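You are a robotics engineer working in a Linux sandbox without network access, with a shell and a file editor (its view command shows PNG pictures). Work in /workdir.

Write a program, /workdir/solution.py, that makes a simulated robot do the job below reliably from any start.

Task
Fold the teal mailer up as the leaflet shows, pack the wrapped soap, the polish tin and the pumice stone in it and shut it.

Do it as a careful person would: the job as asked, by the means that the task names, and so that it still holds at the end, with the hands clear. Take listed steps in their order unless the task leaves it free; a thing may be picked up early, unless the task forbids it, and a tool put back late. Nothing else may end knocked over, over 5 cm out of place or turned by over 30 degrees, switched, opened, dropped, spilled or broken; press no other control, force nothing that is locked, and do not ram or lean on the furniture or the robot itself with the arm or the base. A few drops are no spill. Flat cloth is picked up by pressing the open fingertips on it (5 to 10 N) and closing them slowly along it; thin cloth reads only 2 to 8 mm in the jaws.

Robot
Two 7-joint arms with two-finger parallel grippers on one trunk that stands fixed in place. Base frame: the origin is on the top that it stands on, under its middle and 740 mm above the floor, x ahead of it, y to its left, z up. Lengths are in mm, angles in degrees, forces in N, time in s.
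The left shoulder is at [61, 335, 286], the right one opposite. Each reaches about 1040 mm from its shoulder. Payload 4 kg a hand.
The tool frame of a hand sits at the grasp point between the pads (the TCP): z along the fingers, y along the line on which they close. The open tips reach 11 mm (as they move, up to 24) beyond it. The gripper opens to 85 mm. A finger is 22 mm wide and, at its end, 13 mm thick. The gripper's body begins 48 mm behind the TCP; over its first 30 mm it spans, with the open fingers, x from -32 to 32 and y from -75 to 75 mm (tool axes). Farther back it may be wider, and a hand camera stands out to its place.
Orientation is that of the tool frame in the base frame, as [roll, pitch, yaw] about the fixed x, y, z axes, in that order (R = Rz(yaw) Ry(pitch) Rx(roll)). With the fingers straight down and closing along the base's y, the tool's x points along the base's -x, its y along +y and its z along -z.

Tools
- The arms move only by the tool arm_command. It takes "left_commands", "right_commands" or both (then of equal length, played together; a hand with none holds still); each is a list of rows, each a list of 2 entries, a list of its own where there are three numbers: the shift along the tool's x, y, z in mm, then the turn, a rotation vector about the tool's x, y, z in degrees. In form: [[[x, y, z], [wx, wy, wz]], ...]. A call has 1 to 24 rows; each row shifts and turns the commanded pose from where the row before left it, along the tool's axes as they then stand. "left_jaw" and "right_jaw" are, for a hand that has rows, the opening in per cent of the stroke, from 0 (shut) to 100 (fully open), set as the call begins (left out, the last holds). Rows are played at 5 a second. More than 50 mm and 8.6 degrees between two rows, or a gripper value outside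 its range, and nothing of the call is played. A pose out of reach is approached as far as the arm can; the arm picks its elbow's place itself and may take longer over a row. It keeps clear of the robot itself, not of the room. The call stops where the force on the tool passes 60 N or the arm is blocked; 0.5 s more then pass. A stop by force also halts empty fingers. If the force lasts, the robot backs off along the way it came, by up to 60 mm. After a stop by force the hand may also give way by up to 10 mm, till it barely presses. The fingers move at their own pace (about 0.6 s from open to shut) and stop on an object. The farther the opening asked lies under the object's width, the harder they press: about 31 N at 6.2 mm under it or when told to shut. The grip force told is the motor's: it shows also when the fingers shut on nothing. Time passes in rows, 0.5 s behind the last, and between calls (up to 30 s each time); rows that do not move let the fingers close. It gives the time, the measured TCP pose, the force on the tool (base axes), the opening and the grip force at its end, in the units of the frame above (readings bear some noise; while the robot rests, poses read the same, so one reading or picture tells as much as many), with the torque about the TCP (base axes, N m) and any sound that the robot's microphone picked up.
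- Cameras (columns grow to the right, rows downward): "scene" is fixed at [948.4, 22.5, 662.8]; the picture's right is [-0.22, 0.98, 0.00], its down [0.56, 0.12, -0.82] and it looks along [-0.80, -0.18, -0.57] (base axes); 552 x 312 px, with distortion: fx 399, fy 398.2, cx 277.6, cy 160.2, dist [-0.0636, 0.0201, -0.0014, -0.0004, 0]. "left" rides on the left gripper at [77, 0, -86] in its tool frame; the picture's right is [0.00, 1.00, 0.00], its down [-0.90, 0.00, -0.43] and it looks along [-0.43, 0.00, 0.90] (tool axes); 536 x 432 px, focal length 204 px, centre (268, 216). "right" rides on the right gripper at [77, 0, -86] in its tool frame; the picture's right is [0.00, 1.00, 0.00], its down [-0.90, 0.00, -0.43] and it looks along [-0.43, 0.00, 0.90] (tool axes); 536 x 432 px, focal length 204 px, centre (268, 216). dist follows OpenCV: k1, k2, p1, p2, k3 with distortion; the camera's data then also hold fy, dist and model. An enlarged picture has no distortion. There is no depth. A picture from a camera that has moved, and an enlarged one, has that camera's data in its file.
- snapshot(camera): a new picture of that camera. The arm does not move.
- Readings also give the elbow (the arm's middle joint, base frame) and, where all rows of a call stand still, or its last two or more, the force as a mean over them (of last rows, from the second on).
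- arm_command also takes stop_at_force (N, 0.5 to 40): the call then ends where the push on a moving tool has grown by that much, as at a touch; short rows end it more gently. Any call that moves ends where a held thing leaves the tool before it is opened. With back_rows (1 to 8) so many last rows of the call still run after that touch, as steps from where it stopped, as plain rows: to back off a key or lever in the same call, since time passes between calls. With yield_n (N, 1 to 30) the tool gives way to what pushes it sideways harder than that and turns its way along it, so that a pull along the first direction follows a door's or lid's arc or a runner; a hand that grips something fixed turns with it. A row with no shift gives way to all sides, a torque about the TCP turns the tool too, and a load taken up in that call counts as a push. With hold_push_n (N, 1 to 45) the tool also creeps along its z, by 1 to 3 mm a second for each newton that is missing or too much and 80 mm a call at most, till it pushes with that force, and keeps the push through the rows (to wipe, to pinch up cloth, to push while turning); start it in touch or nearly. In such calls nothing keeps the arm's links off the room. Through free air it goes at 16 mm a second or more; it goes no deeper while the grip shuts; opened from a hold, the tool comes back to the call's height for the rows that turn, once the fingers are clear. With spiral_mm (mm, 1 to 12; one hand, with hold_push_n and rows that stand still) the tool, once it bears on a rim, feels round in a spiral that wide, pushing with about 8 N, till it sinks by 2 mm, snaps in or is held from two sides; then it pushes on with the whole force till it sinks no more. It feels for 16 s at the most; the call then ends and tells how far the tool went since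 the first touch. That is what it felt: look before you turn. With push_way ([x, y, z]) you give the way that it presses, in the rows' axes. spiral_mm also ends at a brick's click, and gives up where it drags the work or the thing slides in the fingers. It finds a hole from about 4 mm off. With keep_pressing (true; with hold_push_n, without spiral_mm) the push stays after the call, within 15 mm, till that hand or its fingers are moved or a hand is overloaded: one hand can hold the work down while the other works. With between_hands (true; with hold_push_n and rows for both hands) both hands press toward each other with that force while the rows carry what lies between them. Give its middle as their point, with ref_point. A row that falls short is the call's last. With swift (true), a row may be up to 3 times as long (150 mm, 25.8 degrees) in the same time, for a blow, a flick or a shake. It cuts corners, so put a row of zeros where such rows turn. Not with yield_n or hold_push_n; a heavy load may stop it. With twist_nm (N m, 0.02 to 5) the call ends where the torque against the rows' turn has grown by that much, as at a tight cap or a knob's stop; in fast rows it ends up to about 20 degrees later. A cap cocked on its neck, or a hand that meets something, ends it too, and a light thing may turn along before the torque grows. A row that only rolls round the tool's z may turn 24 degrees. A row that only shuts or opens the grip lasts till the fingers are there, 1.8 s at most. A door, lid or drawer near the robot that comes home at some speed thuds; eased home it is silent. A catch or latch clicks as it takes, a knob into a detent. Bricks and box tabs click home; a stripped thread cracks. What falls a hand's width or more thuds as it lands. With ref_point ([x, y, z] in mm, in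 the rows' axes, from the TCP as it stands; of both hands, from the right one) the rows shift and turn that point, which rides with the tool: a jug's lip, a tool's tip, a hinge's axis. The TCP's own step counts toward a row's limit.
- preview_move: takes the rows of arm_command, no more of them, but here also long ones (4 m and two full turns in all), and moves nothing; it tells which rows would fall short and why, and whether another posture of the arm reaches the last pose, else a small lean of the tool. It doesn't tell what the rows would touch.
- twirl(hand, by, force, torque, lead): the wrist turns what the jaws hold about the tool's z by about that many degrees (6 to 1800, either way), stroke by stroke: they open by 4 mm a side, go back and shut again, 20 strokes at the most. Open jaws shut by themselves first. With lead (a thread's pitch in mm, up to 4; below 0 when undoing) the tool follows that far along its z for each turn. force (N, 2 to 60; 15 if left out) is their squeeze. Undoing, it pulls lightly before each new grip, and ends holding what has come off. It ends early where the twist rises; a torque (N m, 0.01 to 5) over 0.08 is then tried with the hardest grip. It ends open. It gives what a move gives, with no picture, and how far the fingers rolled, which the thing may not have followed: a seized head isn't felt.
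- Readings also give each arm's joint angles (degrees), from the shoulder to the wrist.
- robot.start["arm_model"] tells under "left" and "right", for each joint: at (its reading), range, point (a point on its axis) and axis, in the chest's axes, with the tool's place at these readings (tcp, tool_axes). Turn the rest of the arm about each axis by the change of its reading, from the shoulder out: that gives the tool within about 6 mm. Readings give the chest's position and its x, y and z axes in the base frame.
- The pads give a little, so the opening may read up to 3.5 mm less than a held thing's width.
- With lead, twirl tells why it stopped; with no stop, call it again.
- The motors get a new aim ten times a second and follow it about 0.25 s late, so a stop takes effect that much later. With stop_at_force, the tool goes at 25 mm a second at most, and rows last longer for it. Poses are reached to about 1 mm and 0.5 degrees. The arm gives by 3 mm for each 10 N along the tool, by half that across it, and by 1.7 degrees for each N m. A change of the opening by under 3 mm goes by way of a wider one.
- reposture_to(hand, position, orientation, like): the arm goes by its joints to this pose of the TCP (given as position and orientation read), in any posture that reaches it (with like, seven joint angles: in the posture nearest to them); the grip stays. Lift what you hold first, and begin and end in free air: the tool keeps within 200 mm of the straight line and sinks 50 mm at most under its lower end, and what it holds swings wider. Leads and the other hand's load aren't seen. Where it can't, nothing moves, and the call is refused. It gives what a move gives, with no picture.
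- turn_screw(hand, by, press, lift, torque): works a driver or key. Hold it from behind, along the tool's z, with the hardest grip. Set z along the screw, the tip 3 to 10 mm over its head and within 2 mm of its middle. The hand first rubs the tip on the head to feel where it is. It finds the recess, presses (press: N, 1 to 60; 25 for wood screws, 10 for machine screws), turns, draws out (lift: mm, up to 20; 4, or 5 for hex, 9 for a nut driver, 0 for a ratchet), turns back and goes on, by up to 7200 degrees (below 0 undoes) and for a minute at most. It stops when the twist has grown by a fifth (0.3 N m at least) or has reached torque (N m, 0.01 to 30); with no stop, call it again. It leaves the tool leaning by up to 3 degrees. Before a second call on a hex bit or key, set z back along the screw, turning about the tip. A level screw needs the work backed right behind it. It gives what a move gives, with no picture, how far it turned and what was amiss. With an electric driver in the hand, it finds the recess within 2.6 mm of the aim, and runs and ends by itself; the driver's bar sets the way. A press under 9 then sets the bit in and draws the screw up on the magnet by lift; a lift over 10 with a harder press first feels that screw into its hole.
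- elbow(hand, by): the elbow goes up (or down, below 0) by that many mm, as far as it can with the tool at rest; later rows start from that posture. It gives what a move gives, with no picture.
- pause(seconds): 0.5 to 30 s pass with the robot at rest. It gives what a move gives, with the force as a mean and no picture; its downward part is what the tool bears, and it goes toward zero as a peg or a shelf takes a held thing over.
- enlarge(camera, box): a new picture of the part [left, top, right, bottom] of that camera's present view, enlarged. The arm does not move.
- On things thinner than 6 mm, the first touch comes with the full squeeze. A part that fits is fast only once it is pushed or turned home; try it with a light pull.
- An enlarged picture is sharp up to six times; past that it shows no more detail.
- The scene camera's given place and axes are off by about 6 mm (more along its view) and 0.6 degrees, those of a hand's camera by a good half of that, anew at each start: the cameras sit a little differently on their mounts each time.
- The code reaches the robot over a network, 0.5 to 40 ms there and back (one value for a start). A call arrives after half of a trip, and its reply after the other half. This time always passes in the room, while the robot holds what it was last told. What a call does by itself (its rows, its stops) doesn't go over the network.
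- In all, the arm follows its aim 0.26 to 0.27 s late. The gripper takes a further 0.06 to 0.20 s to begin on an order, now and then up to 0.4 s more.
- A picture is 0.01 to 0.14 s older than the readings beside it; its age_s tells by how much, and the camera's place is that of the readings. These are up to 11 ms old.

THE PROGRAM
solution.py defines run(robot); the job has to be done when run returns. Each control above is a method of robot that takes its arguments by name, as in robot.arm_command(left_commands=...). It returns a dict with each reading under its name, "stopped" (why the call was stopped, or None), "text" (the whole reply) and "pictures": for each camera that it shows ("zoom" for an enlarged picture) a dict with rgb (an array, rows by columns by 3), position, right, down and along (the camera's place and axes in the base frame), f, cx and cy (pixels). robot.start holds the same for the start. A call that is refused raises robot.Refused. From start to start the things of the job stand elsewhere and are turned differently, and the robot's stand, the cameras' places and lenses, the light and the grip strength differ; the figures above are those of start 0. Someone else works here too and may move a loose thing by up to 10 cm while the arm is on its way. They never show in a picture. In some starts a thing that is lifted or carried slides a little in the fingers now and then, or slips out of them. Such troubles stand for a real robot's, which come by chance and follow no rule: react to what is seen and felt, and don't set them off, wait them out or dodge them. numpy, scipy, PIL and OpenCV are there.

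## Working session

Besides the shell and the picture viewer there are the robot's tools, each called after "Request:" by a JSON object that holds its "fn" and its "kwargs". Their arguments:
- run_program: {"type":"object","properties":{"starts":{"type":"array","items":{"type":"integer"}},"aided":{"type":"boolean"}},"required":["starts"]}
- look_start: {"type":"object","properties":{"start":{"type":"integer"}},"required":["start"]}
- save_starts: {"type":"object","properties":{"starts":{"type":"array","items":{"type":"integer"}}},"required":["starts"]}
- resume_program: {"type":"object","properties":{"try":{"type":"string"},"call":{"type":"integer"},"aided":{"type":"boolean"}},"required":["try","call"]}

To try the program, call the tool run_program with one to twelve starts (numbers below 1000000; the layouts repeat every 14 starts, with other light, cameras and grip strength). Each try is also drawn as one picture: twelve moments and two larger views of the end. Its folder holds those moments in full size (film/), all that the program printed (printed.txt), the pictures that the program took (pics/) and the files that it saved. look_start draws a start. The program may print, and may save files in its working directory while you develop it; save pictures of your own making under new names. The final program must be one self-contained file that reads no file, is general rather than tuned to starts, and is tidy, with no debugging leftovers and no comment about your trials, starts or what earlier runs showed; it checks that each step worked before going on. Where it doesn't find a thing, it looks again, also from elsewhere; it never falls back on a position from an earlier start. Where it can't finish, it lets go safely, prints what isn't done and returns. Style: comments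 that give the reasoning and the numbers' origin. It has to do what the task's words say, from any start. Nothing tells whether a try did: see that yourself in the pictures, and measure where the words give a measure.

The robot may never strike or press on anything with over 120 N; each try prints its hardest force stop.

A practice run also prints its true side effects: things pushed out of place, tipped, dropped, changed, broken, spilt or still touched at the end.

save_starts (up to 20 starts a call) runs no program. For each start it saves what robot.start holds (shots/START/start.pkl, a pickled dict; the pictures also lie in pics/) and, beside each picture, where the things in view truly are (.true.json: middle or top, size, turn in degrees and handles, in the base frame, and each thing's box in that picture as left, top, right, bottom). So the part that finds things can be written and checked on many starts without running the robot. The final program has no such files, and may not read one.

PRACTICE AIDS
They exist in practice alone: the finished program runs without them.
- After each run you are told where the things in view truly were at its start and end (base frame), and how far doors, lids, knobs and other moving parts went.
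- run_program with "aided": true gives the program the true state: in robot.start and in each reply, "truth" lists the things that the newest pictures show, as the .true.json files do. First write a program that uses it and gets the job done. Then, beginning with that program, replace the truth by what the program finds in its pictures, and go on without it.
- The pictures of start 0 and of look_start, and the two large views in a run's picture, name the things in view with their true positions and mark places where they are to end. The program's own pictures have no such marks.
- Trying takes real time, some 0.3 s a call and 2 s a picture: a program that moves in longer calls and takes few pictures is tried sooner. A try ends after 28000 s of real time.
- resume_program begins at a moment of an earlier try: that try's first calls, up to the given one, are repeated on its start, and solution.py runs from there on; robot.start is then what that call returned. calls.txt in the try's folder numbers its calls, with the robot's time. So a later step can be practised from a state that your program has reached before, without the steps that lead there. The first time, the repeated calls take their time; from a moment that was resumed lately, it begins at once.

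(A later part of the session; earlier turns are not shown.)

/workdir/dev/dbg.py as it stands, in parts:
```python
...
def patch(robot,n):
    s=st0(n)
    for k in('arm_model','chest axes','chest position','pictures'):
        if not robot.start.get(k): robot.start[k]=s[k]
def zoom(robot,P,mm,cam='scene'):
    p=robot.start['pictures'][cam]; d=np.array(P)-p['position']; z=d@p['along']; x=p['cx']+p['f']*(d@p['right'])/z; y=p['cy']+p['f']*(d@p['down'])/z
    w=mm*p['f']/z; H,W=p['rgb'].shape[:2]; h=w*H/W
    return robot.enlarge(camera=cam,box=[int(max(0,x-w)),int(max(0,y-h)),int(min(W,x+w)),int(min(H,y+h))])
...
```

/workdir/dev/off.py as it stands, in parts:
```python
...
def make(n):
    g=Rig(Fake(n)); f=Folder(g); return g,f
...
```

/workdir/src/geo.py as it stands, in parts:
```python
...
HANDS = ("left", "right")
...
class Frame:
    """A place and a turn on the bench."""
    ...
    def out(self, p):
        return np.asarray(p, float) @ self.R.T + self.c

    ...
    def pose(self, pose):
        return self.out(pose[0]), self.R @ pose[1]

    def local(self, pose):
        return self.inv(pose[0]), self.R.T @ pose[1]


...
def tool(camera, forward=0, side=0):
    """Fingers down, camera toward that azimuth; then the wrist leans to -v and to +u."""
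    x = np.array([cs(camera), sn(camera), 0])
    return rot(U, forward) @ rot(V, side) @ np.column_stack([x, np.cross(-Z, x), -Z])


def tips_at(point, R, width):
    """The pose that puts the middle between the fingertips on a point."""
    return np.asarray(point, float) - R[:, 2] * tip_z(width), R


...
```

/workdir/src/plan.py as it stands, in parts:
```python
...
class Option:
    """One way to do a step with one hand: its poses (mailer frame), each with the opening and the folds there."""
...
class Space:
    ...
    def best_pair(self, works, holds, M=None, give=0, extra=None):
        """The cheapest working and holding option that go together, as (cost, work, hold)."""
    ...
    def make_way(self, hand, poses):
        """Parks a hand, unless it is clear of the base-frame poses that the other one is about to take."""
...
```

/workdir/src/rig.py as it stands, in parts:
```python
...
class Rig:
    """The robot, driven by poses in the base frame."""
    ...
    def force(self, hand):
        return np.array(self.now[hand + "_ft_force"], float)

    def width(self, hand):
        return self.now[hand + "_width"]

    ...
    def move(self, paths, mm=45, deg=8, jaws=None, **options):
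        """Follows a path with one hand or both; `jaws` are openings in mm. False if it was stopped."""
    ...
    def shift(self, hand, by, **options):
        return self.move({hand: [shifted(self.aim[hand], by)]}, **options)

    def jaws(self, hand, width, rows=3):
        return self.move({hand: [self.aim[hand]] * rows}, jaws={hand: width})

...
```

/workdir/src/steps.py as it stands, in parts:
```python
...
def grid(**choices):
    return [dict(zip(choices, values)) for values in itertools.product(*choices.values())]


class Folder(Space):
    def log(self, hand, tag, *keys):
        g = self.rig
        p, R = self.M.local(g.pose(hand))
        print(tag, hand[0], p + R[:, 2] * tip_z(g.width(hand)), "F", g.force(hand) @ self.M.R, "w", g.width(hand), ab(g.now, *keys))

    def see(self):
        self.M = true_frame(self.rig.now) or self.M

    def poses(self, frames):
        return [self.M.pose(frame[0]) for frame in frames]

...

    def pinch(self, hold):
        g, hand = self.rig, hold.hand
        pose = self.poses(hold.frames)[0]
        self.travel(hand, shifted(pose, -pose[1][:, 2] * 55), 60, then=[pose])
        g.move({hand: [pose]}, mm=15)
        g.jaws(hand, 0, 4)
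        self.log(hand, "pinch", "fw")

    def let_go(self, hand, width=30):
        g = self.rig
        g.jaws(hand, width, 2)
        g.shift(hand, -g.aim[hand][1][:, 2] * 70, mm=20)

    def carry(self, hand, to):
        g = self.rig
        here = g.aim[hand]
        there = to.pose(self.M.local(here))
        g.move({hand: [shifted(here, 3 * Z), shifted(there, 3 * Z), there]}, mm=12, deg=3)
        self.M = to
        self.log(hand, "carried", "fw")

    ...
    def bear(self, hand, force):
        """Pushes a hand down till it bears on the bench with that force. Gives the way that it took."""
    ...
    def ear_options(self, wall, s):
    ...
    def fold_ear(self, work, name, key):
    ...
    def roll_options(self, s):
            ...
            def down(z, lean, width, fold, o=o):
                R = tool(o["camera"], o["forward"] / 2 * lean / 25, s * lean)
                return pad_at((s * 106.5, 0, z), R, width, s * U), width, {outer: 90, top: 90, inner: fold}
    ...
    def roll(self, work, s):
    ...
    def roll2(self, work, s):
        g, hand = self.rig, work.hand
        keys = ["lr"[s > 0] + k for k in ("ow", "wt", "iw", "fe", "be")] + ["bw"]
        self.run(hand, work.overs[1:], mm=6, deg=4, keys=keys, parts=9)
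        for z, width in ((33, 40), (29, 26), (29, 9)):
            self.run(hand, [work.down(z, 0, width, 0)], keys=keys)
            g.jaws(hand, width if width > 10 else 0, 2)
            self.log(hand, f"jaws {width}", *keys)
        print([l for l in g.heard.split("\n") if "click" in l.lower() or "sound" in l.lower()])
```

```bash
cd /workdir && cat dev/dbg.py dev/off.py; for t in 9 10 11 12 13 14; do echo "--- t$t"; cat dev/t$t.py; done; cat runs/043_start3/printed.txt | tail -30; tail -20 runs/043_start3/calls.txt
```

```text
import pickle
np.set_printoptions(precision=1, suppress=True, linewidth=200)
def st0(n): return pickle.load(open(f'/workdir/shots/{n}/start.pkl','rb'))
def truth(r,name):
    for t in r.get('truth') or []:
        if t['name']==name: return t
def true_frame(r):
    t=truth(r,'teal mailer'); return t and Frame(*t['centre'][:2],t['yaw'])
def ab(r,*keys):
    a={''.join(w[0] for w in t['name'][12:].split()):t['now'] for t in r.get('truth') or [] if t['name'].startswith('teal mailer ') and 'now' in t}
    t=truth(r,'teal mailer')
    return (f"M={t['centre']},{t['yaw']},{t['tilt']} " if t else '')+' '.join(f"{k}={a.get(k)}" for k in keys)
def patch(robot,n):
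    s=st0(n)
    for k in('arm_model','chest axes','chest position','pictures'):
        if not robot.start.get(k): robot.start[k]=s[k]
def zoom(robot,P,mm,cam='scene'):
    p=robot.start['pictures'][cam]; d=np.array(P)-p['position']; z=d@p['along']; x=p['cx']+p['f']*(d@p['right'])/z; y=p['cy']+p['f']*(d@p['down'])/z
    w=mm*p['f']/z; H,W=p['rgb'].shape[:2]; h=w*H/W
    return robot.enlarge(camera=cam,box=[int(max(0,x-w)),int(max(0,y-h)),int(min(W,x+w)),int(min(H,y+h))])
def swivel(g,h):
    a=g.arms[h]; e,w=a.joints(g.pose(h)); return round(float(np.linalg.norm(e-np.array(g.now[h+'_elbow']))))
def show(g,h,tag=''):
    print(tag,h,g.pose(h)[0],'err',g.pose(h)[0]-g.aim[h][0],'q',np.array(g.now[h+'_joint angles']).round(),'elbow off',swivel(g,h),'slack',round(g.arms[h].slack(g.pose(h))))
# offline planner harness
import sys,time
exec(open('/workdir/solution.py').read())
class Fake:
    def __init__(s,n): s.start=st0(n)
def make(n):
    g=Rig(Fake(n)); f=Folder(g); return g,f
def why(f,o,M=None):
    M=M or f.M
    for pose,w,folds in o.frames:
        P=M.pose(pose); B=hull(w)
        gs={n:gap(pose,B[FINGERS:],card({**f.folds,**folds},[n])) for n in PANELS}; n=min(gs,key=gs.get)
        print('  ',pose[0]+pose[1][:,2]*tip_z(w),{k:round(v) for k,v in folds.items()},'slack',round(f.rig.arms[o.hand].slack(P)),n,round(gs[n]),'robot',round(gap(P,B,f.robot_points)),'low',round(skin(P,B[FINGERS:])[:,2].min()))
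--- t9
def run(robot):
    g=Rig(robot); f=Folder(g); f.see()
    for h in HANDS: g.unwind(h)
    f.fold_front(); f.see()
    T=Frame(345,-64,90)
    c,lift,hold=f.best_pair(f.lifts(),f.back_presses(),T); print(round(c,2),lift.o,hold.o)
    A,B=lift.hand,hold.hand
    f.make_way(B,f.poses(lift.frames[:1])+[T.pose(lift.frames[0][0])])
    f.pinch(lift); f.carry(A,T); f.see()
    f.press(hold,30)
    f.run(A,lift.frames[1:],mm=8,parts=4,keys=['fw','bw','l']); g.call('pause',seconds=5); f.log(B,'B')
    f.run(A,lift.frames[-2::-1],mm=10,parts=2,keys=['fw','bw','l'])
    g.shift(B,Z*15,mm=5); g.shift(B,Z*50,mm=10);  f.log(B,'B','fw','bw','l')
    g.jaws(A,40); f.log(A,'A','fw','bw','l'); zoom(robot,f.M.out((0,50,20)),300)
--- t10
def run(robot):
    patch(robot,3); g=Rig(robot); f=Folder(g); f.M=Frame(355,-63,90); f.folds={'front':87,'back':33}
    A,B='right','left'
    w=[o for o in f.crush_options() if o.o==dict(hand='left',s=1,camera=0,side=15,forward=0)][0]
    k='rlw'
    f.come(w,50); f.run(B,w.frames[:2],mm=15,keys=['bw','l',k])
    f.run(B,w.frames[2:5],mm=10,parts=3,keys=['bw','l',k])
    g.move({B:f.poses([w.grip(84)]*2)},mm=8,jaws={B:0}); f.log(B,'grip','bw','l',k)
    d=f.M.R@(0,55,0); g.move({h:[shifted(g.aim[h],d)] for h in HANDS},mm=12); f.M.c+=d; f.log(B,'back','bw','l',k)
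    f.run(B,[w.grip(90)],keys=['bw','l',k])
    dz=0
    for i in range(8):
        m=20-g.force(B)[2]
        if m<3: break
        g.shift(B,-Z*m*.28); dz-=m*.28; f.log(B,f'press {dz:.1f}','bw','l',k)
    G=lambda a:(shifted(w.grip(a)[0],Z*dz),0,a)
    f.run(B,[G(100),G(110),G(120)],keys=['bw','l',k],parts=3)
    f.let_go(A); g.shift(A,f.M.R@(0,-60,40)); f.log(B,'alone','fw','bw','l',k)
    for a in (130,140,146,150): f.run(B,[G(a)],keys=['bw','l',k,'rbe'])
    g.call('pause',seconds=8); f.log(B,'held','bw','l',k)
    f.run(B,[G(a) for a in (135,120,105)]+[w.grip(90)],mm=8,keys=['bw','l',k,'rbe'],parts=2)
    g.jaws(B,85); g.shift(B,Z*100); f.log(B,'free','fw','bw','l',k,'rbe'); zoom(robot,f.M.out((0,50,50)),300)
--- t11
def run(robot):
    patch(robot,3); g=Rig(robot); f=Folder(g); f.M=Frame(294,-60,85); f.folds={'front':80,'back':84,'lid':-27}
    for s in (1,-1): f.folds['front ear',s]=-13; f.folds['back ear',s]=-15
    s=1
    f.folds['front']=90
    c,w,h=f.best_pair(f.ear_options('front',s),f.pinches((-70,-50)),give=5); print(c,w.o,h.o)
    f.pinch(h); f.bear(h.hand,15); f.see(); f.log(h.hand,'bear','fw')
    f.fold_ear(w,('front ear',s),'rfe')
    c,w,h=f.best_pair(f.ear_options('back',s),[h],give=5); print(c,w.o,h.o)
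    f.fold_ear(w,('back ear',s),'rbe')
    g.call('pause',seconds=3); f.log(w.hand,'end','rfe','rbe','fw','bw'); zoom(robot,f.M.out((60,0,30)),160)
--- t12
def run(robot):
    patch(robot,3); g=Rig(robot); f=Folder(g); f.see(); f.folds={'front':90,'back':71,'lid':-27}
    f.folds['front ear',-1]=-13; f.folds['back ear',-1]=-15; f.folds['front ear',1]=96; f.folds['back ear',1]=90
    s=1; g.aim['right']=shifted(g.aim['right'],-3*Z)
    h=[o for o in f.pinches((-70,)) if o.o==dict(hand='right',u=-70,camera=180,side=0)][0]
    c,w,h=f.best_pair(f.roll_options(s),[h],give=5); print(c,w.o,h.o)
    f.roll(w,s)
    g.jaws('left',40); g.shift('left',Z*80); f.log('left','end','row','rwt','riw','bw'); zoom(robot,f.M.out((60,0,30)),160)
--- t13
def run(robot):
    patch(robot,3); g=Rig(robot); f=Folder(g); f.see(); f.folds={'front':90,'back':71,'lid':-27}
    f.folds['front ear',-1]=-13; f.folds['back ear',-1]=-15; f.folds['front ear',1]=96; f.folds['back ear',1]=90
    s=1; g.aim['right']=shifted(g.aim['right'],-3*Z)
    h=[o for o in f.pinches((-70,)) if o.o==dict(hand='right',u=-70,camera=180,side=0)][0]
    c,w,h=f.best_pair(f.nudge_options(s),[h],give=5); print(c,w.o); f.nudge(w,s)
    c,w,h=f.best_pair(f.roll_options(s),[h],give=5); print(c,w.o,h.o)
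    f.roll(w,s)
    g.jaws('left',40); g.shift('left',Z*80); f.log('left','end','row','rwt','riw','bw'); zoom(robot,f.M.out((60,0,30)),160)
--- t14
def run(robot):
    patch(robot,3); g=Rig(robot); f=Folder(g); f.M=Frame(294,-58,85); s=1; h='left'
    keys=['row','rwt','riw','bw']
    g.call('pause',seconds=2); f.log(h,'wait',*keys); print(g.now['left_grasp_force'])
    P=lambda lean,z=30,u=100.3: f.M.pose(tips_at((s*u,0,z),tool(-90,0,s*lean),10))
    for i in range(2):
        g.move({h:[P(-8)]},deg=4,jaws={h:g.width(h)+4}); f.log(h,'tilt',*keys)
        g.jaws(h,0,1); f.log(h,'shut',*keys)
        for a in (-3,2):
            g.move({h:[P(a)]},deg=2); f.log(h,f'roll {a}',*keys)
        if g.width(h)<11: break
    print([l for l in g.heard.split("\n") if "click" in l.lower() or "sound" in l.lower()])
    g.move({h:[P(0)]})
    g.jaws(h,40); f.log(h,'open',*keys)
wait l [97.8 -1.2 29. ] F [3.1 0.9 3.9] w 18.1 M=[293.0, -56.0, 2.0],85.0,0 row=89.2 rwt=84.4 riw=81.5 bw=83.6
25.0
tilt l [99.7  0.1 30.3] F [ 0.8 -0.  -0.6] w 23.3 M=[293.0, -56.0, 2.0],85.0,0 row=89.8 rwt=85.2 riw=79.4 bw=83.5
shut l [100.1   0.7  31. ] F [6.6 0.6 4.4] w 14.5 M=[292.0, -58.0, 2.0],85.0,0 row=90.5 rwt=68.7 riw=106.8 bw=83.4
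roll -3 l [100.2   0.5  30.6] F [ 4.2 -0.1  3.7] w 9.9 M=[292.0, -58.0, 2.0],85.0,0 row=90.4 rwt=65.1 riw=114.7 bw=83.4
roll 2 l [100.6   0.4  30.7] F [ 1.1 -0.9  0.5] w 9.0 M=[292.0, -57.0, 2.0],85.0,0 row=90.2 rwt=63.7 riw=116.0 bw=83.4
[]
open l [99.7  0.8 31.7] F [-0.8 -1.3  0.5] w 40.6 M=[293.0, -56.0, 2.0],85.0,0 row=87.7 rwt=64.8 riw=85.0 bw=83.2
135 275.4 s arm_command
136 276.5 s arm_command
137 277.6 s arm_command
138 278.8 s arm_command
139 279.7 s arm_command
140 280.9 s arm_command
141 281.8 s arm_command
142 282.9 s arm_command
143 284.0 s arm_command
144 284.9 s arm_command
145 286.3 s arm_command
146 287.5 s arm_command
147 288.6 s arm_command
148 291.2 s pause
149 292.7 s arm_command
150 294.4 s arm_command
151 296.0 s arm_command
152 297.1 s arm_command
153 297.9 s arm_command
154 299.4 s arm_command
```

```bash
cd /workdir && sed -n '/^def run/,$p' runs/031_start3/solution.py; ls runs/043_start3 runs/043_start3/pics; ls start0/pics; ls pics | head
```

```text
def run(robot):
    patch(robot,3); g=Rig(robot); f=Folder(g); f.M=Frame(345,-63,90); f.folds={'front':87}
    A,B='right','left'
    lift=[o for o in f.lifts() if o.o[0]==dict(hand='right',u=-60,camera=0,side=0)][0]
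    g.aim[A]=f.M.pose(lift.frames[0][0])
    f.run(A,lift.frames[1:],mm=12,parts=2,keys=['fw','bw','l']); g.call('pause',seconds=3); f.log(B,'B')
    g.shift(B,Z*15,mm=8); f.log(A,'A','fw','bw','l')
    f.run(A,lift.frames[-2:-4:-1],mm=12,keys=['fw','bw','l'])
    g.shift(B,Z*130)
    f.M=Frame(355,-63,90)
    f.run(A,lift.frames[-4::-1],mm=12,keys=['fw','bw','l']); f.see()
    f.folds['back']=36
    hold=Option(A,0,lift.frames[:1],o=0)
    c,w,_=f.best_pair([o for o in f.crush_options() if o.hand==B],[hold],give=10); print(c,w.o)
    k='rlw' if w.s>0 else 'llw'
    f.come(w,50); f.run(B,w.frames[:2],mm=15,keys=['bw','l',k])
    f.run(B,w.frames[2:5],mm=10,parts=3,keys=['bw','l',k])
    g.move({B:f.poses([w.grip(88)])},mm=8,jaws={B:0}); f.log(B,'grip','bw','l',k)
    f.run(B,[w.grip(100),w.grip(118)],keys=['bw','l',k])
    f.let_go(A); g.shift(A,f.M.R@(0,-60,40)); f.log(B,'alone','fw','bw','l',k)
    for a in (130,140,146,150): f.run(B,[w.grip(a)],keys=['bw','l',k,'rbe'])
    zoom(robot,f.M.out((0,50,50)),300)
    g.call('pause',seconds=8); f.log(B,'held','bw','l',k)
    f.run(B,[w.grip(a) for a in (135,120,105,90)],mm=8,keys=['bw','l',k,'rbe'])
    g.jaws(B,85); g.shift(B,Z*100); f.log(B,'free','fw','bw','l',k,'rbe'); zoom(robot,f.M.out((0,50,50)),300)
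runs/043_start3:
calls.txt
film
film.png
printed.txt
solution.py
000_left.json
000_left.png
000_right.json
000_right.png
000_scene.json
000_scene.png
all_scene.png
g1.png
m.png
maps.png
rect.pngls: cannot access 'runs/043_start3/pics': No such file or directory
```

View /workdir/runs/043_start3/film.png

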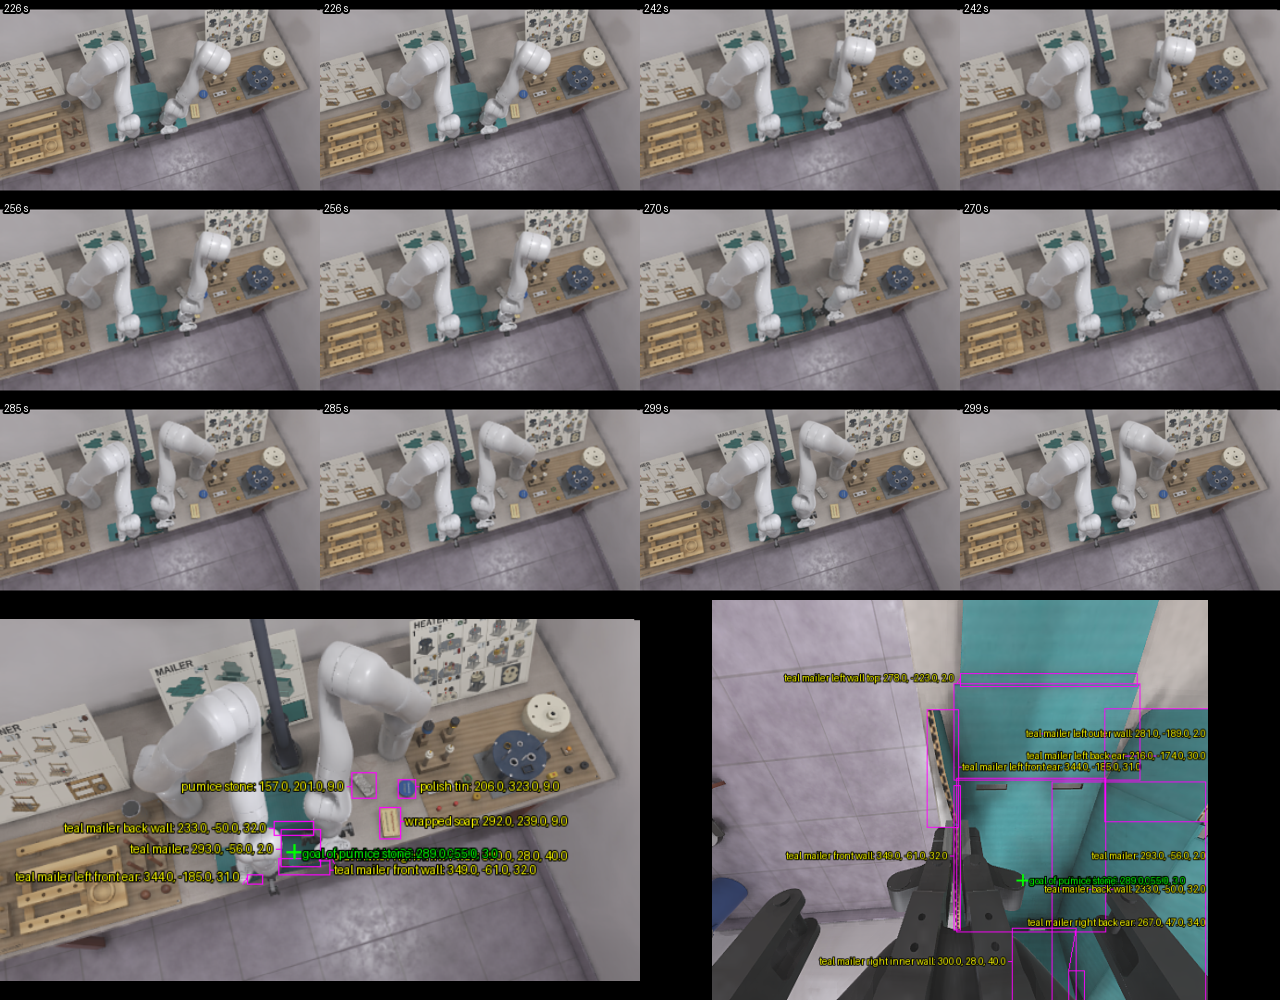

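View /workdir/pics/all_scene.png

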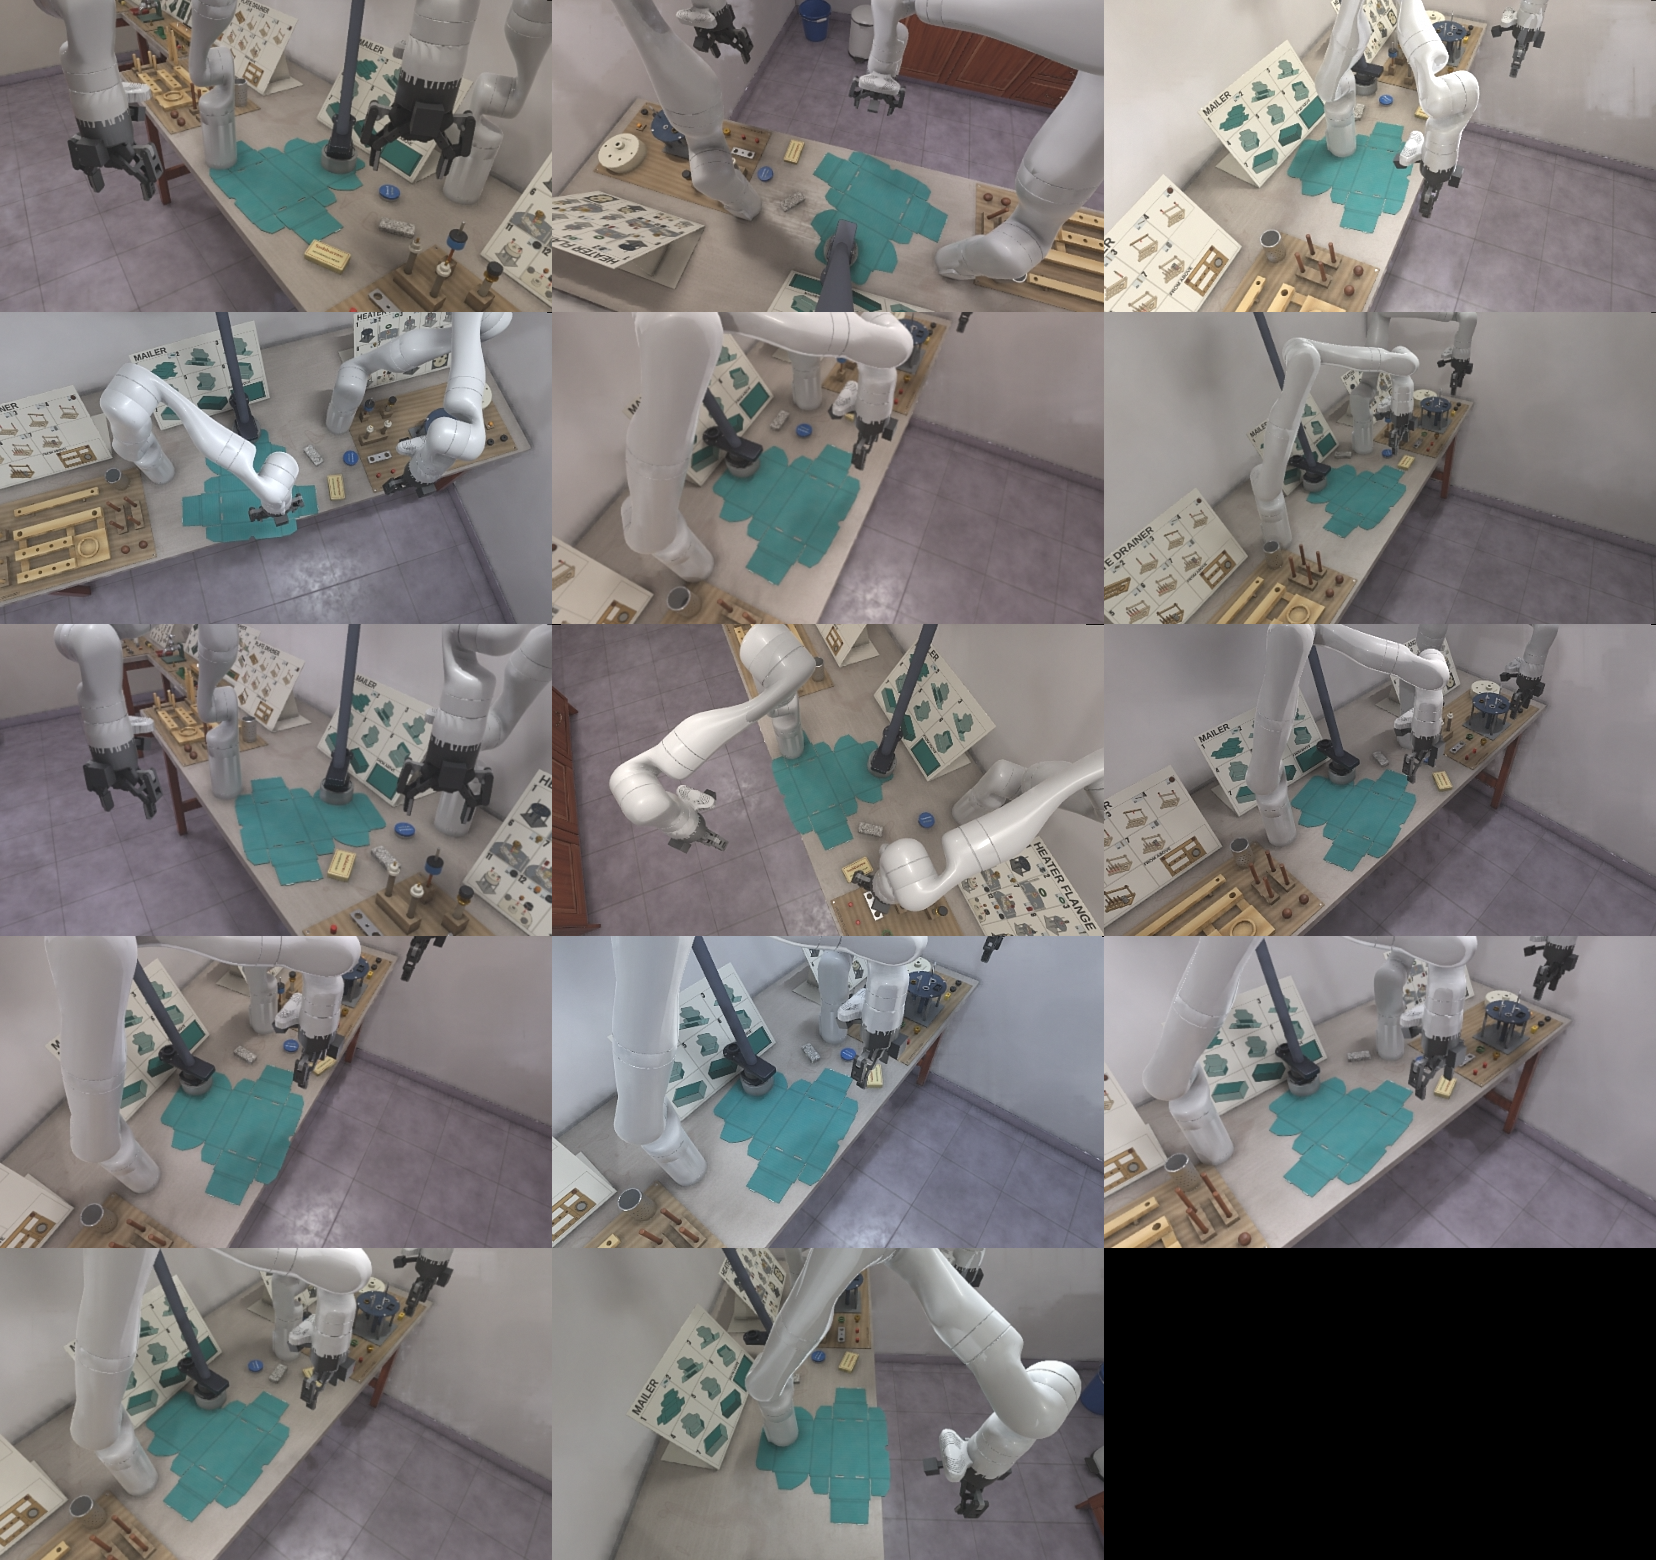

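```bash
cd /workdir && cat > dev/t15.py <<'E'
def run(robot):
    patch(robot,3); g=Rig(robot); f=Folder(g); f.M=Frame(292,-57,85); s=1; h='left'
    keys=['row','rwt','riw','bw']
    for i in range(6):
        g.shift(h,-2*Z); f.log(h,f'down {i}',*keys)
        if 'click' in g.heard or g.force(h)[2]>35: break
    print([l for l in g.heard.split("\n") if "click" in l.lower() or "sound" in l.lower()])
    g.jaws(h,40); f.log(h,'open',*keys)
    print([l for l in g.heard.split("\n") if "click" in l.lower() or "sound" in l.lower()])
E
./mk dev/t15.py
```

```text
built
```

Request:
{"fn": "resume_program", "kwargs": {"try": "runs/043_start3", "call": 152, "aided": true}}

```text
start 3: the program ran to its end; ended at 303 s after 6 calls; force stops 0; side effects: set box front is still touched; picture: runs/044_start3/film.png
truly, at the start (base frame, mm): teal mailer middle [266.0, -64.0, 2.0], turned 79.0 degrees; wrapped soap middle [292.0, 239.0, 9.0], turned -12.0 degrees; teal mailer inside top [263.0, -63.0, 3.0], turned 79.0 degrees; polish tin middle [206.0, 323.0, 9.0], turned -16.0 degrees; pumice stone middle [157.0, 201.0, 9.0], turned 19.0 degrees; teal mailer right front ear middle [375.0, 42.0, 2.0], turned to -0.0 degrees (shut 90.0, open 0.0); teal mailer front wall middle [352.0, -81.0, 2.0], turned to -0.0 degrees (shut 90.0, open 0.0); teal mailer right outer wall middle [292.0, 67.0, 2.0], turned to 0.0 degrees (shut 90.0, open 0.0); teal mailer right wall top middle [299.0, 100.0, 2.0], turned to 0.0 degrees (shut 90.0, open 0.0); teal mailer right inner wall middle [306.0, 133.0, 2.0], turned to 0.0 degrees (shut 90.0, open 0.0); teal mailer right back ear middle [207.0, 75.0, 2.0], turned to 0.0 degrees (shut 90.0, open 0.0); teal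 mailer back wall middle [181.0, -47.0, 2.0], turned to -0.0 degrees (shut 90.0, open 0.0); teal mailer left front ear middle [326.0, -203.0, 2.0], turned to -0.0 degrees (shut 90.0, open 0.0); terminal cap middle [295.0, 395.0, 13.0], turned 90.0 degrees; teal mailer left outer wall middle [240.0, -196.0, 2.0], turned to -0.0 degrees (shut 90.0, open 0.0); terminal cap middle [295.0, 450.0, 13.0], turned 90.0 degrees
truly, at the end (base frame, mm): teal mailer middle [293.0, -56.0, 2.0], turned 85.0 degrees; wrapped soap middle [292.0, 239.0, 9.0], turned -12.0 degrees; teal mailer inside top [289.0, -56.0, 3.0], turned 85.0 degrees; polish tin middle [206.0, 323.0, 9.0], turned -16.0 degrees; pumice stone middle [157.0, 201.0, 9.0], turned 19.0 degrees; teal mailer right wall top middle [302.0, 44.0, 64.0], turned to 80.8 degrees (shut 90.0, open 0.0); teal mailer right inner wall middle [302.0, 40.0, 34.0], turned to 98.4 degrees (shut 90.0, open 0.0); teal mailer right outer wall middle [302.0, 47.0, 33.0], turned to 89.6 degrees (shut 90.0, open 0.0); teal mailer right front ear middle [334.0, 41.0, 31.0], turned to 89.5 degrees (shut 90.0, open 0.0); teal mailer right back ear middle [267.0, 47.0, 34.0], turned to 89.5 degrees (shut 90.0, open 0.0); teal mailer left front ear middle [344.0, -185.0, 31.0], turned to -12.6 degrees (shut 90.0, open 0.0); teal mailer front wall middle [350.0, -61.0, 32.0], turned to 89.7 degrees (shut 90.0, open 0.0); teal mailer left outer wall middle [281.0, -189.0, 2.0], turned to 0.4 degrees (shut 90.0, open 0.0); teal mailer back wall middle [233.0, -51.0, 32.0], turned to 83.4 degrees (shut 90.0, open 0.0); teal mailer left wall top middle [278.0, -223.0, 2.0], turned to 0.2 degrees (shut 90.0, open 0.0); teal mailer left back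 ear middle [217.0, -174.0, 30.0], turned to -13.7 degrees (shut 90.0, open 0.0)
truly, parts that move: teal mailer right front ear turns from 90 (shut) to 0 (open) degrees: -0 at the start, -0 to 91.9 on the way, 89.5 at the end; teal mailer front wall turns from 90 (shut) to 0 (open) degrees: -0 at the start, -0 to 89.9 on the way, 89.7 at the end; teal mailer right outer wall turns from 90 (shut) to 0 (open) degrees: 0 at the start, 0 to 90.5 on the way, 89.6 at the end; teal mailer right wall top turns from 90 (shut) to 0 (open) degrees: 0 at the start, 0 to 86.5 on the way, 80.8 at the end; teal mailer right inner wall turns from 90 (shut) to 0 (open) degrees: 0 at the start, 0 to 116 on the way, 98.4 at the end; teal mailer right back ear turns from 90 (shut) to 0 (open) degrees: 0 at the start, 0 to 91.4 on the way, 89.5 at the end; teal mailer back wall turns from 90 (shut) to 0 (open) degrees: -0 at the start, -0 to 83.7 on the way, 83.4 at the end; teal mailer left front ear turns from 90 (shut) to 0 (open) degrees: -0 at the start, -12.6 to -0 on the way, -12.6 at the end
down 0 l [100.   -1.7  30.5] F [ 3.9 -0.1  7.6] w 9.1 M=[292.0, -57.0, 2.0],85.0,0 row=90.2 rwt=63.8 riw=116.0 bw=83.4
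down 1 l [100.   -1.7  30.5] F [ 3.9  2.1 13.3] w 9.1 M=[292.0, -57.0, 2.0],85.0,0 row=90.2 rwt=63.8 riw=116.0 bw=83.4
down 2 l [100.   -1.7  30.4] F [ 5.3  1.7 17.3] w 9.5 M=[292.0, -57.0, 2.0],85.0,0 row=90.2 rwt=64.3 riw=115.5 bw=83.4
down 3 l [99.7 -1.4 29.5] F [ 5.5  2.2 21.1] w 9.5 M=[292.0, -57.0, 2.0],85.0,0 row=89.9 rwt=73.7 riw=106.5 bw=83.4
down 4 l [99.9 -1.7 28.9] F [ 6.5  2.4 22.9] w 9.5 M=[292.0, -57.0, 2.0],85.0,0 row=89.7 rwt=81.2 riw=99.1 bw=83.4
['heard: click, click']
open l [100.7  -1.7  30.4] F [-0.5 -0.5  0.9] w 40.8 M=[293.0, -56.0, 2.0],85.0,0 row=89.6 rwt=80.8 riw=98.4 bw=83.4
['heard: click, clicktime: 303.3']
```

```bash
cd /workdir
python3 - <<'E'
s=open('src/steps.py').read()
a=s.index("        for z, width in ((33, 40), (29, 26), (29, 9)):")
s=s[:a]+'''        for z, width in ((33, 40), (30, 26)):
            g.move({hand: self.poses([work.down(z, 0, width, 0)])}, mm=6, jaws={hand: width})
            self.log(hand, f"jaws {width}", *keys)
        self.seat(hand, s, work.o["camera"])

    def seat(self, hand, s, camera):
        g = self.rig
        keys = ["lr"[s > 0] + k for k in ("ow", "wt", "iw", "fe", "be")] + ["bw"]

        def astride(lean):
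            return self.M.pose(tips_at((s * 100.3, 0, 30), tool(camera, 0, s * lean), 10))
        g.heard = ""
        for _ in range(3):
            g.move({hand: [astride(-8)]}, mm=5, deg=4, jaws={hand: 22})
            self.log(hand, "tilt", *keys)
            g.jaws(hand, 0, 1)
            g.move({hand: [astride(2)]}, deg=2)
            self.log(hand, "rolled", *keys)
            if g.width(hand) < 11:
                break
        for force in (20, 26, 32, 38):
            if "click" in g.heard:
                break
            self.bear(hand, force)
            self.log(hand, f"bear {force}", *keys)
        print([l for l in g.heard.split("\\n") if "click" in l.lower()])
'''
s=s.replace('''    def pinch(self, hold):''','''    def wall_pinches(self, s):
        return [Option(o["hand"], o["side"] / 100,
                       [(tips_at((s * 100.3, 0, 26), tool(o["camera"], o["forward"], s * o["side"]), 10), 10, {})], u=s * 100, o=o)
                for o in grid(hand=HANDS, camera=(-90,), forward=(0,), side=(0,))]

    def pinch(self, hold):''')
open('src/steps.py','w').write(s)
E
cat > dev/t16.py <<'E'
def setup(f):
    f.folds={'front':90,'back':84,'lid':-27}
    f.folds['front ear',-1]=-13; f.folds['back ear',-1]=-15
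    for k in ('front ear','back ear','outer','top','inner'): f.folds[k,1]=90
def run(robot):
    patch(robot,3); g=Rig(robot); f=Folder(g); f.M=Frame(293,-56,85); setup(f)
    s=-1
    g.shift('left',Z*60)
    T=Frame(293,50,85)
    f.make_way('left',[g.aim['right'],T.pose(f.M.local(g.aim['right']))])
    f.carry('right',T); f.see(); f.let_go('right',50); f.see()
    c,w,h=f.best_pair(f.ear_options('front',s),f.wall_pinches(1),give=5); print(c,w.o,h.o)
    f.make_way(w.hand,f.poses(h.frames))
    f.pinch(h); f.bear(h.hand,20); f.see(); f.log(h.hand,'bear','fw')
    f.fold_ear(w,('front ear',s),'lfe')
    c,w,h=f.best_pair(f.ear_options('back',s),[h],give=5); print(c,w.o,h.o)
    f.fold_ear(w,('back ear',s),'lbe'); f.see()
    c,w,h=f.best_pair(f.roll_options(s),[h],give=5); print(c,w.o,h.o)
    f.roll(w,s)
    g.jaws(w.hand,40); g.shift(w.hand,Z*80); f.log(w.hand,'end','low','lwt','liw','bw','fw','l'); zoom(robot,f.M.out((0,0,30)),200)
E
./mk dev/t16.py && cat > /tmp/o.py <<'E'
exec(open('dev/off.py').read()); g,f=make(3); setup(f); f.M=Frame(293,50,85); s=-1
c,w,h=f.best_pair(f.ear_options('front',s),f.wall_pinches(1),give=5); print(c,w.o,h.o)
f.folds['front ear',s]=95
c,w,h=f.best_pair(f.ear_options('back',s),[h],give=5); print(c,w.o,h.o)
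f.folds['back ear',s]=95
c,w,h=f.best_pair(f.roll_options(s),[h],give=5); print(c,w.o,h.o)
E
python3 /tmp/o.py; tail -3 runs/044_start3/calls.txt
```

```text
built
0.1 {'hand': 'right', 'turn': 90, 'side': 0, 'ahead': 0, 'last': 15, 'forward': 0} {'hand': 'left', 'camera': -90, 'forward': 0, 'side': 0}
1.3492800630139907 {'hand': 'right', 'turn': 45, 'side': 30, 'ahead': 40, 'last': 15, 'forward': 10} {'hand': 'left', 'camera': -90, 'forward': 0, 'side': 0}
0.15 {'hand': 'right', 'camera': -90, 'forward': 15, 'side': 15} {'hand': 'left', 'camera': -90, 'forward': 0, 'side': 0}
156 300.1 s arm_command
157 300.8 s arm_command
158 303.3 s arm_command
```

Request:
{"fn": "resume_program", "kwargs": {"try": "runs/044_start3", "call": 158, "aided": true}}

```text
start 3: the program crashed; ended at 388 s after 44 calls; force stops 0; side effects: set box right side is still touched; set box right inner is still touched; picture: runs/045_start3/film.png
truly, at the start (base frame, mm): teal mailer middle [266.0, -64.0, 2.0], turned 79.0 degrees; wrapped soap middle [292.0, 239.0, 9.0], turned -12.0 degrees; teal mailer inside top [263.0, -63.0, 3.0], turned 79.0 degrees; polish tin middle [206.0, 323.0, 9.0], turned -16.0 degrees; pumice stone middle [157.0, 201.0, 9.0], turned 19.0 degrees; teal mailer right front ear middle [375.0, 42.0, 2.0], turned to -0.0 degrees (shut 90.0, open 0.0); teal mailer front wall middle [352.0, -81.0, 2.0], turned to -0.0 degrees (shut 90.0, open 0.0); teal mailer right outer wall middle [292.0, 67.0, 2.0], turned to 0.0 degrees (shut 90.0, open 0.0); teal mailer right wall top middle [299.0, 100.0, 2.0], turned to 0.0 degrees (shut 90.0, open 0.0); teal mailer right inner wall middle [306.0, 133.0, 2.0], turned to 0.0 degrees (shut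 90.0, open 0.0); teal mailer right back ear middle [207.0, 75.0, 2.0], turned to 0.0 degrees (shut 90.0, open 0.0); teal mailer back wall middle [181.0, -47.0, 2.0], turned to -0.0 degrees (shut 90.0, open 0.0); teal mailer left front ear middle [326.0, -203.0, 2.0], turned to -0.0 degrees (shut 90.0, open 0.0); terminal cap middle [295.0, 395.0, 13.0], turned 90.0 degrees; teal mailer left outer wall middle [240.0, -196.0, 2.0], turned to -0.0 degrees (shut 90.0, open 0.0); terminal cap middle [295.0, 450.0, 13.0], turned 90.0 degrees
truly, at the end (base frame, mm): teal mailer middle [295.0, 49.0, 2.0], turned 85.0 degrees; wrapped soap middle [292.0, 239.0, 9.0], turned -12.0 degrees; teal mailer inside top [291.0, 50.0, 3.0], turned 85.0 degrees; polish tin middle [206.0, 323.0, 9.0], turned -16.0 degrees; pumice stone middle [157.0, 201.0, 9.0], turned 19.0 degrees; teal mailer right inner wall middle [303.0, 146.0, 34.0], turned to 99.2 degrees (shut 90.0, open 0.0); teal mailer right wall top middle [304.0, 149.0, 63.0], turned to 81.2 degrees (shut 90.0, open 0.0); teal mailer right outer wall middle [304.0, 152.0, 32.0], turned to 90.0 degrees (shut 90.0, open 0.0); teal mailer right front ear middle [334.0, 147.0, 30.0], turned to 89.6 degrees (shut 90.0, open 0.0); teal mailer left front ear middle [318.0, -51.0, 30.0], turned to 94.4 degrees (shut 90.0, open 0.0); teal mailer front wall middle [351.0, 45.0, 32.0], turned to 91.1 degrees (shut 90.0, open 0.0); teal mailer right lid wing middle [210.0, 172.0, 108.0], turned to 1.1 degrees (shut 90.0, open 0.0); teal mailer left back ear middle [252.0, -46.0, 33.0], turned to 92.8 degrees (shut 90.0, open 0.0); teal mailer back wall middle [235.0, 55.0, 32.0], turned to 83.5 degrees (shut 90.0, open 0.0); teal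 mailer left lid wing middle [190.0, -56.0, 108.0], turned to 0.1 degrees (shut 90.0, open 0.0); teal mailer lid middle [200.0, 58.0, 107.0], turned to -28.6 degrees (shut 90.0, open 0.0)
truly, parts that move: teal mailer right front ear turns from 90 (shut) to 0 (open) degrees: -0 at the start, -0 to 89.8 on the way, 89.6 at the end; teal mailer front wall turns from 90 (shut) to 0 (open) degrees: -0 at the start, -0 to 91.3 on the way, 91.1 at the end; teal mailer right outer wall turns from 90 (shut) to 0 (open) degrees: 0 at the start, 0 to 90.3 on the way, 90 at the end; teal mailer right wall top turns from 90 (shut) to 0 (open) degrees: 0 at the start, 0 to 81.2 on the way, 81.2 at the end; teal mailer right inner wall turns from 90 (shut) to 0 (open) degrees: 0 at the start, 0 to 116 on the way, 99.2 at the end; teal mailer right back ear turns from 90 (shut) to 0 (open) degrees: 0 at the start, 0 to 89.8 on the way, 89.6 at the end; teal mailer back wall turns from 90 (shut) to 0 (open) degrees: -0 at the start, -0 to 83.5 on the way, 83.5 at the end; teal mailer left front ear turns from 90 (shut) to 0 (open) degrees: -0 at the start, -12.6 to 169.1 on the way, 94.4 at the end
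.1 M=[294.0, 49.0, 2.0],85.0,0 lbe=-12.0 bw=83.5
[45] r [-149.4   50.6   17.3] F [-1.4 -0.  -0.2] w 0.1 M=[295.0, 49.0, 2.0],85.0,0 lbe=59.1 fw=91.2 bw=None
[106] r [-107.4   15.8   21.2] F [-1.1  0.   0.4] w 0.1 M=[295.0, 49.0, 2.0],85.0,0 lbe=99.5 fw=91.2 bw=None
[166] r [-64.   35.6  18.8] F [ 0.6 -1.  -0.3] w 0.1 M=[295.0, 49.0, 2.0],85.0,0 lbe=166.2 fw=91.2 bw=83.5
held r [-64.3  35.4  18.8] F [-0.6 -0.7 -0.1] w 0.1 M=[295.0, 49.0, 2.0],85.0,0 lbe=165.9
80 r [-130.7   25.    69.3] F [ 0.4  0.1 -0.5] w 0.1 M=[295.0, 49.0, 2.0],85.0,0 lbe=92.9 bw=None
0.15 {'hand': 'right', 'camera': -90, 'forward': 15, 'side': 15} {'hand': 'left', 'camera': -90, 'forward': 0, 'side': 0}
bite -2.0 2.7 r [-206.3  -39.6    5.3] F [-6.1 -0.1 10.4] w 56.6 M=[295.0, 49.0, 2.0],85.0,0 
bite -0.7 4.1 r [-205.4  -39.4    5.7] F [-4.6  0.3  7.3] w 56.1 M=[295.0, 49.0, 2.0],85.0,0 
bite 1.4 1.8 r [-203.8  -39.5    5.4] F [-6.9 -0.   8. ] w 56.7 M=[295.0, 49.0, 2.0],85.0,0 
bite 2.3 0.8 r [-203.4  -39.6    5.4] F [-8.   0.3  7.1] w 57.1 M=[295.0, 49.0, 2.0],85.0,0 
50 r [-177.9  -39.6   52.4] F [-0.1  0.7 -0.4] w 54.9 M=[295.0, 50.0, 2.0],85.0,0 low=0.5 lwt=-0.5 liw=-0.5 lfe=94.4 lbe=92.8
[6] r [-210.8  -39.1   11.5] F [-0.7 -0.6 -0.6] w 54.9 M=[295.0, 50.0, 2.0],85.0,0 low=0.5 lwt=-0.5 liw=-0.5 lfe=94.4 lbe=92.8
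[30] r [-185.5  -38.9   29.5] F [-0.1 -0.  -0.6] w 54.9 M=[295.0, 50.0, 2.0],85.0,0 low=0.5 lwt=-0.5 liw=-0.5 lfe=94.4 lbe=92.8
[15, 45] r [-159.9  -39.1   62.3] F [0.1 0.6 0.4] w 54.9 M=[295.0, 50.0, 2.0],85.0,0 low=0.5 lwt=-0.5 liw=-0.5 lfe=94.4 lbe=92.8
[45, 45] r [-115.2  -34.6   96.1] F [0.2 0.4 0.1] w 54.9 M=[295.0, 49.0, 2.0],85.0,0 low=0.5 lwt=-0.5 liw=None lfe=94.4 lbe=92.8
[60, 45] r [-87.  -28.  103.2] F [-0.2  0.3  0.4] w 54.9 M=[295.0, 49.0, 2.0],85.0,0 low=0.5 lwt=-0.5 liw=None lfe=94.4 lbe=92.8
[75, 45] r [-60.  -22.7 102. ] F [-0.2  0.4 -0.3] w 54.9 M=[295.0, 49.0, 2.0],85.0,0 low=0.5 lwt=None liw=None lfe=94.4 lbe=92.8
Traceback (most recent call last):
  File "solution.py", line 903, in run
    f.roll(w,s)
    ~~~~~~^^^^^
  File "solution.py", line 848, in roll
    if float(ab(g.now, keys[0]).split('=')[-1]) < 60: raise Failed('no lift')
                                                      ^^^^^^^^^^^^^^^^^^^^^^^
<run_path>.Failed: no lift
```

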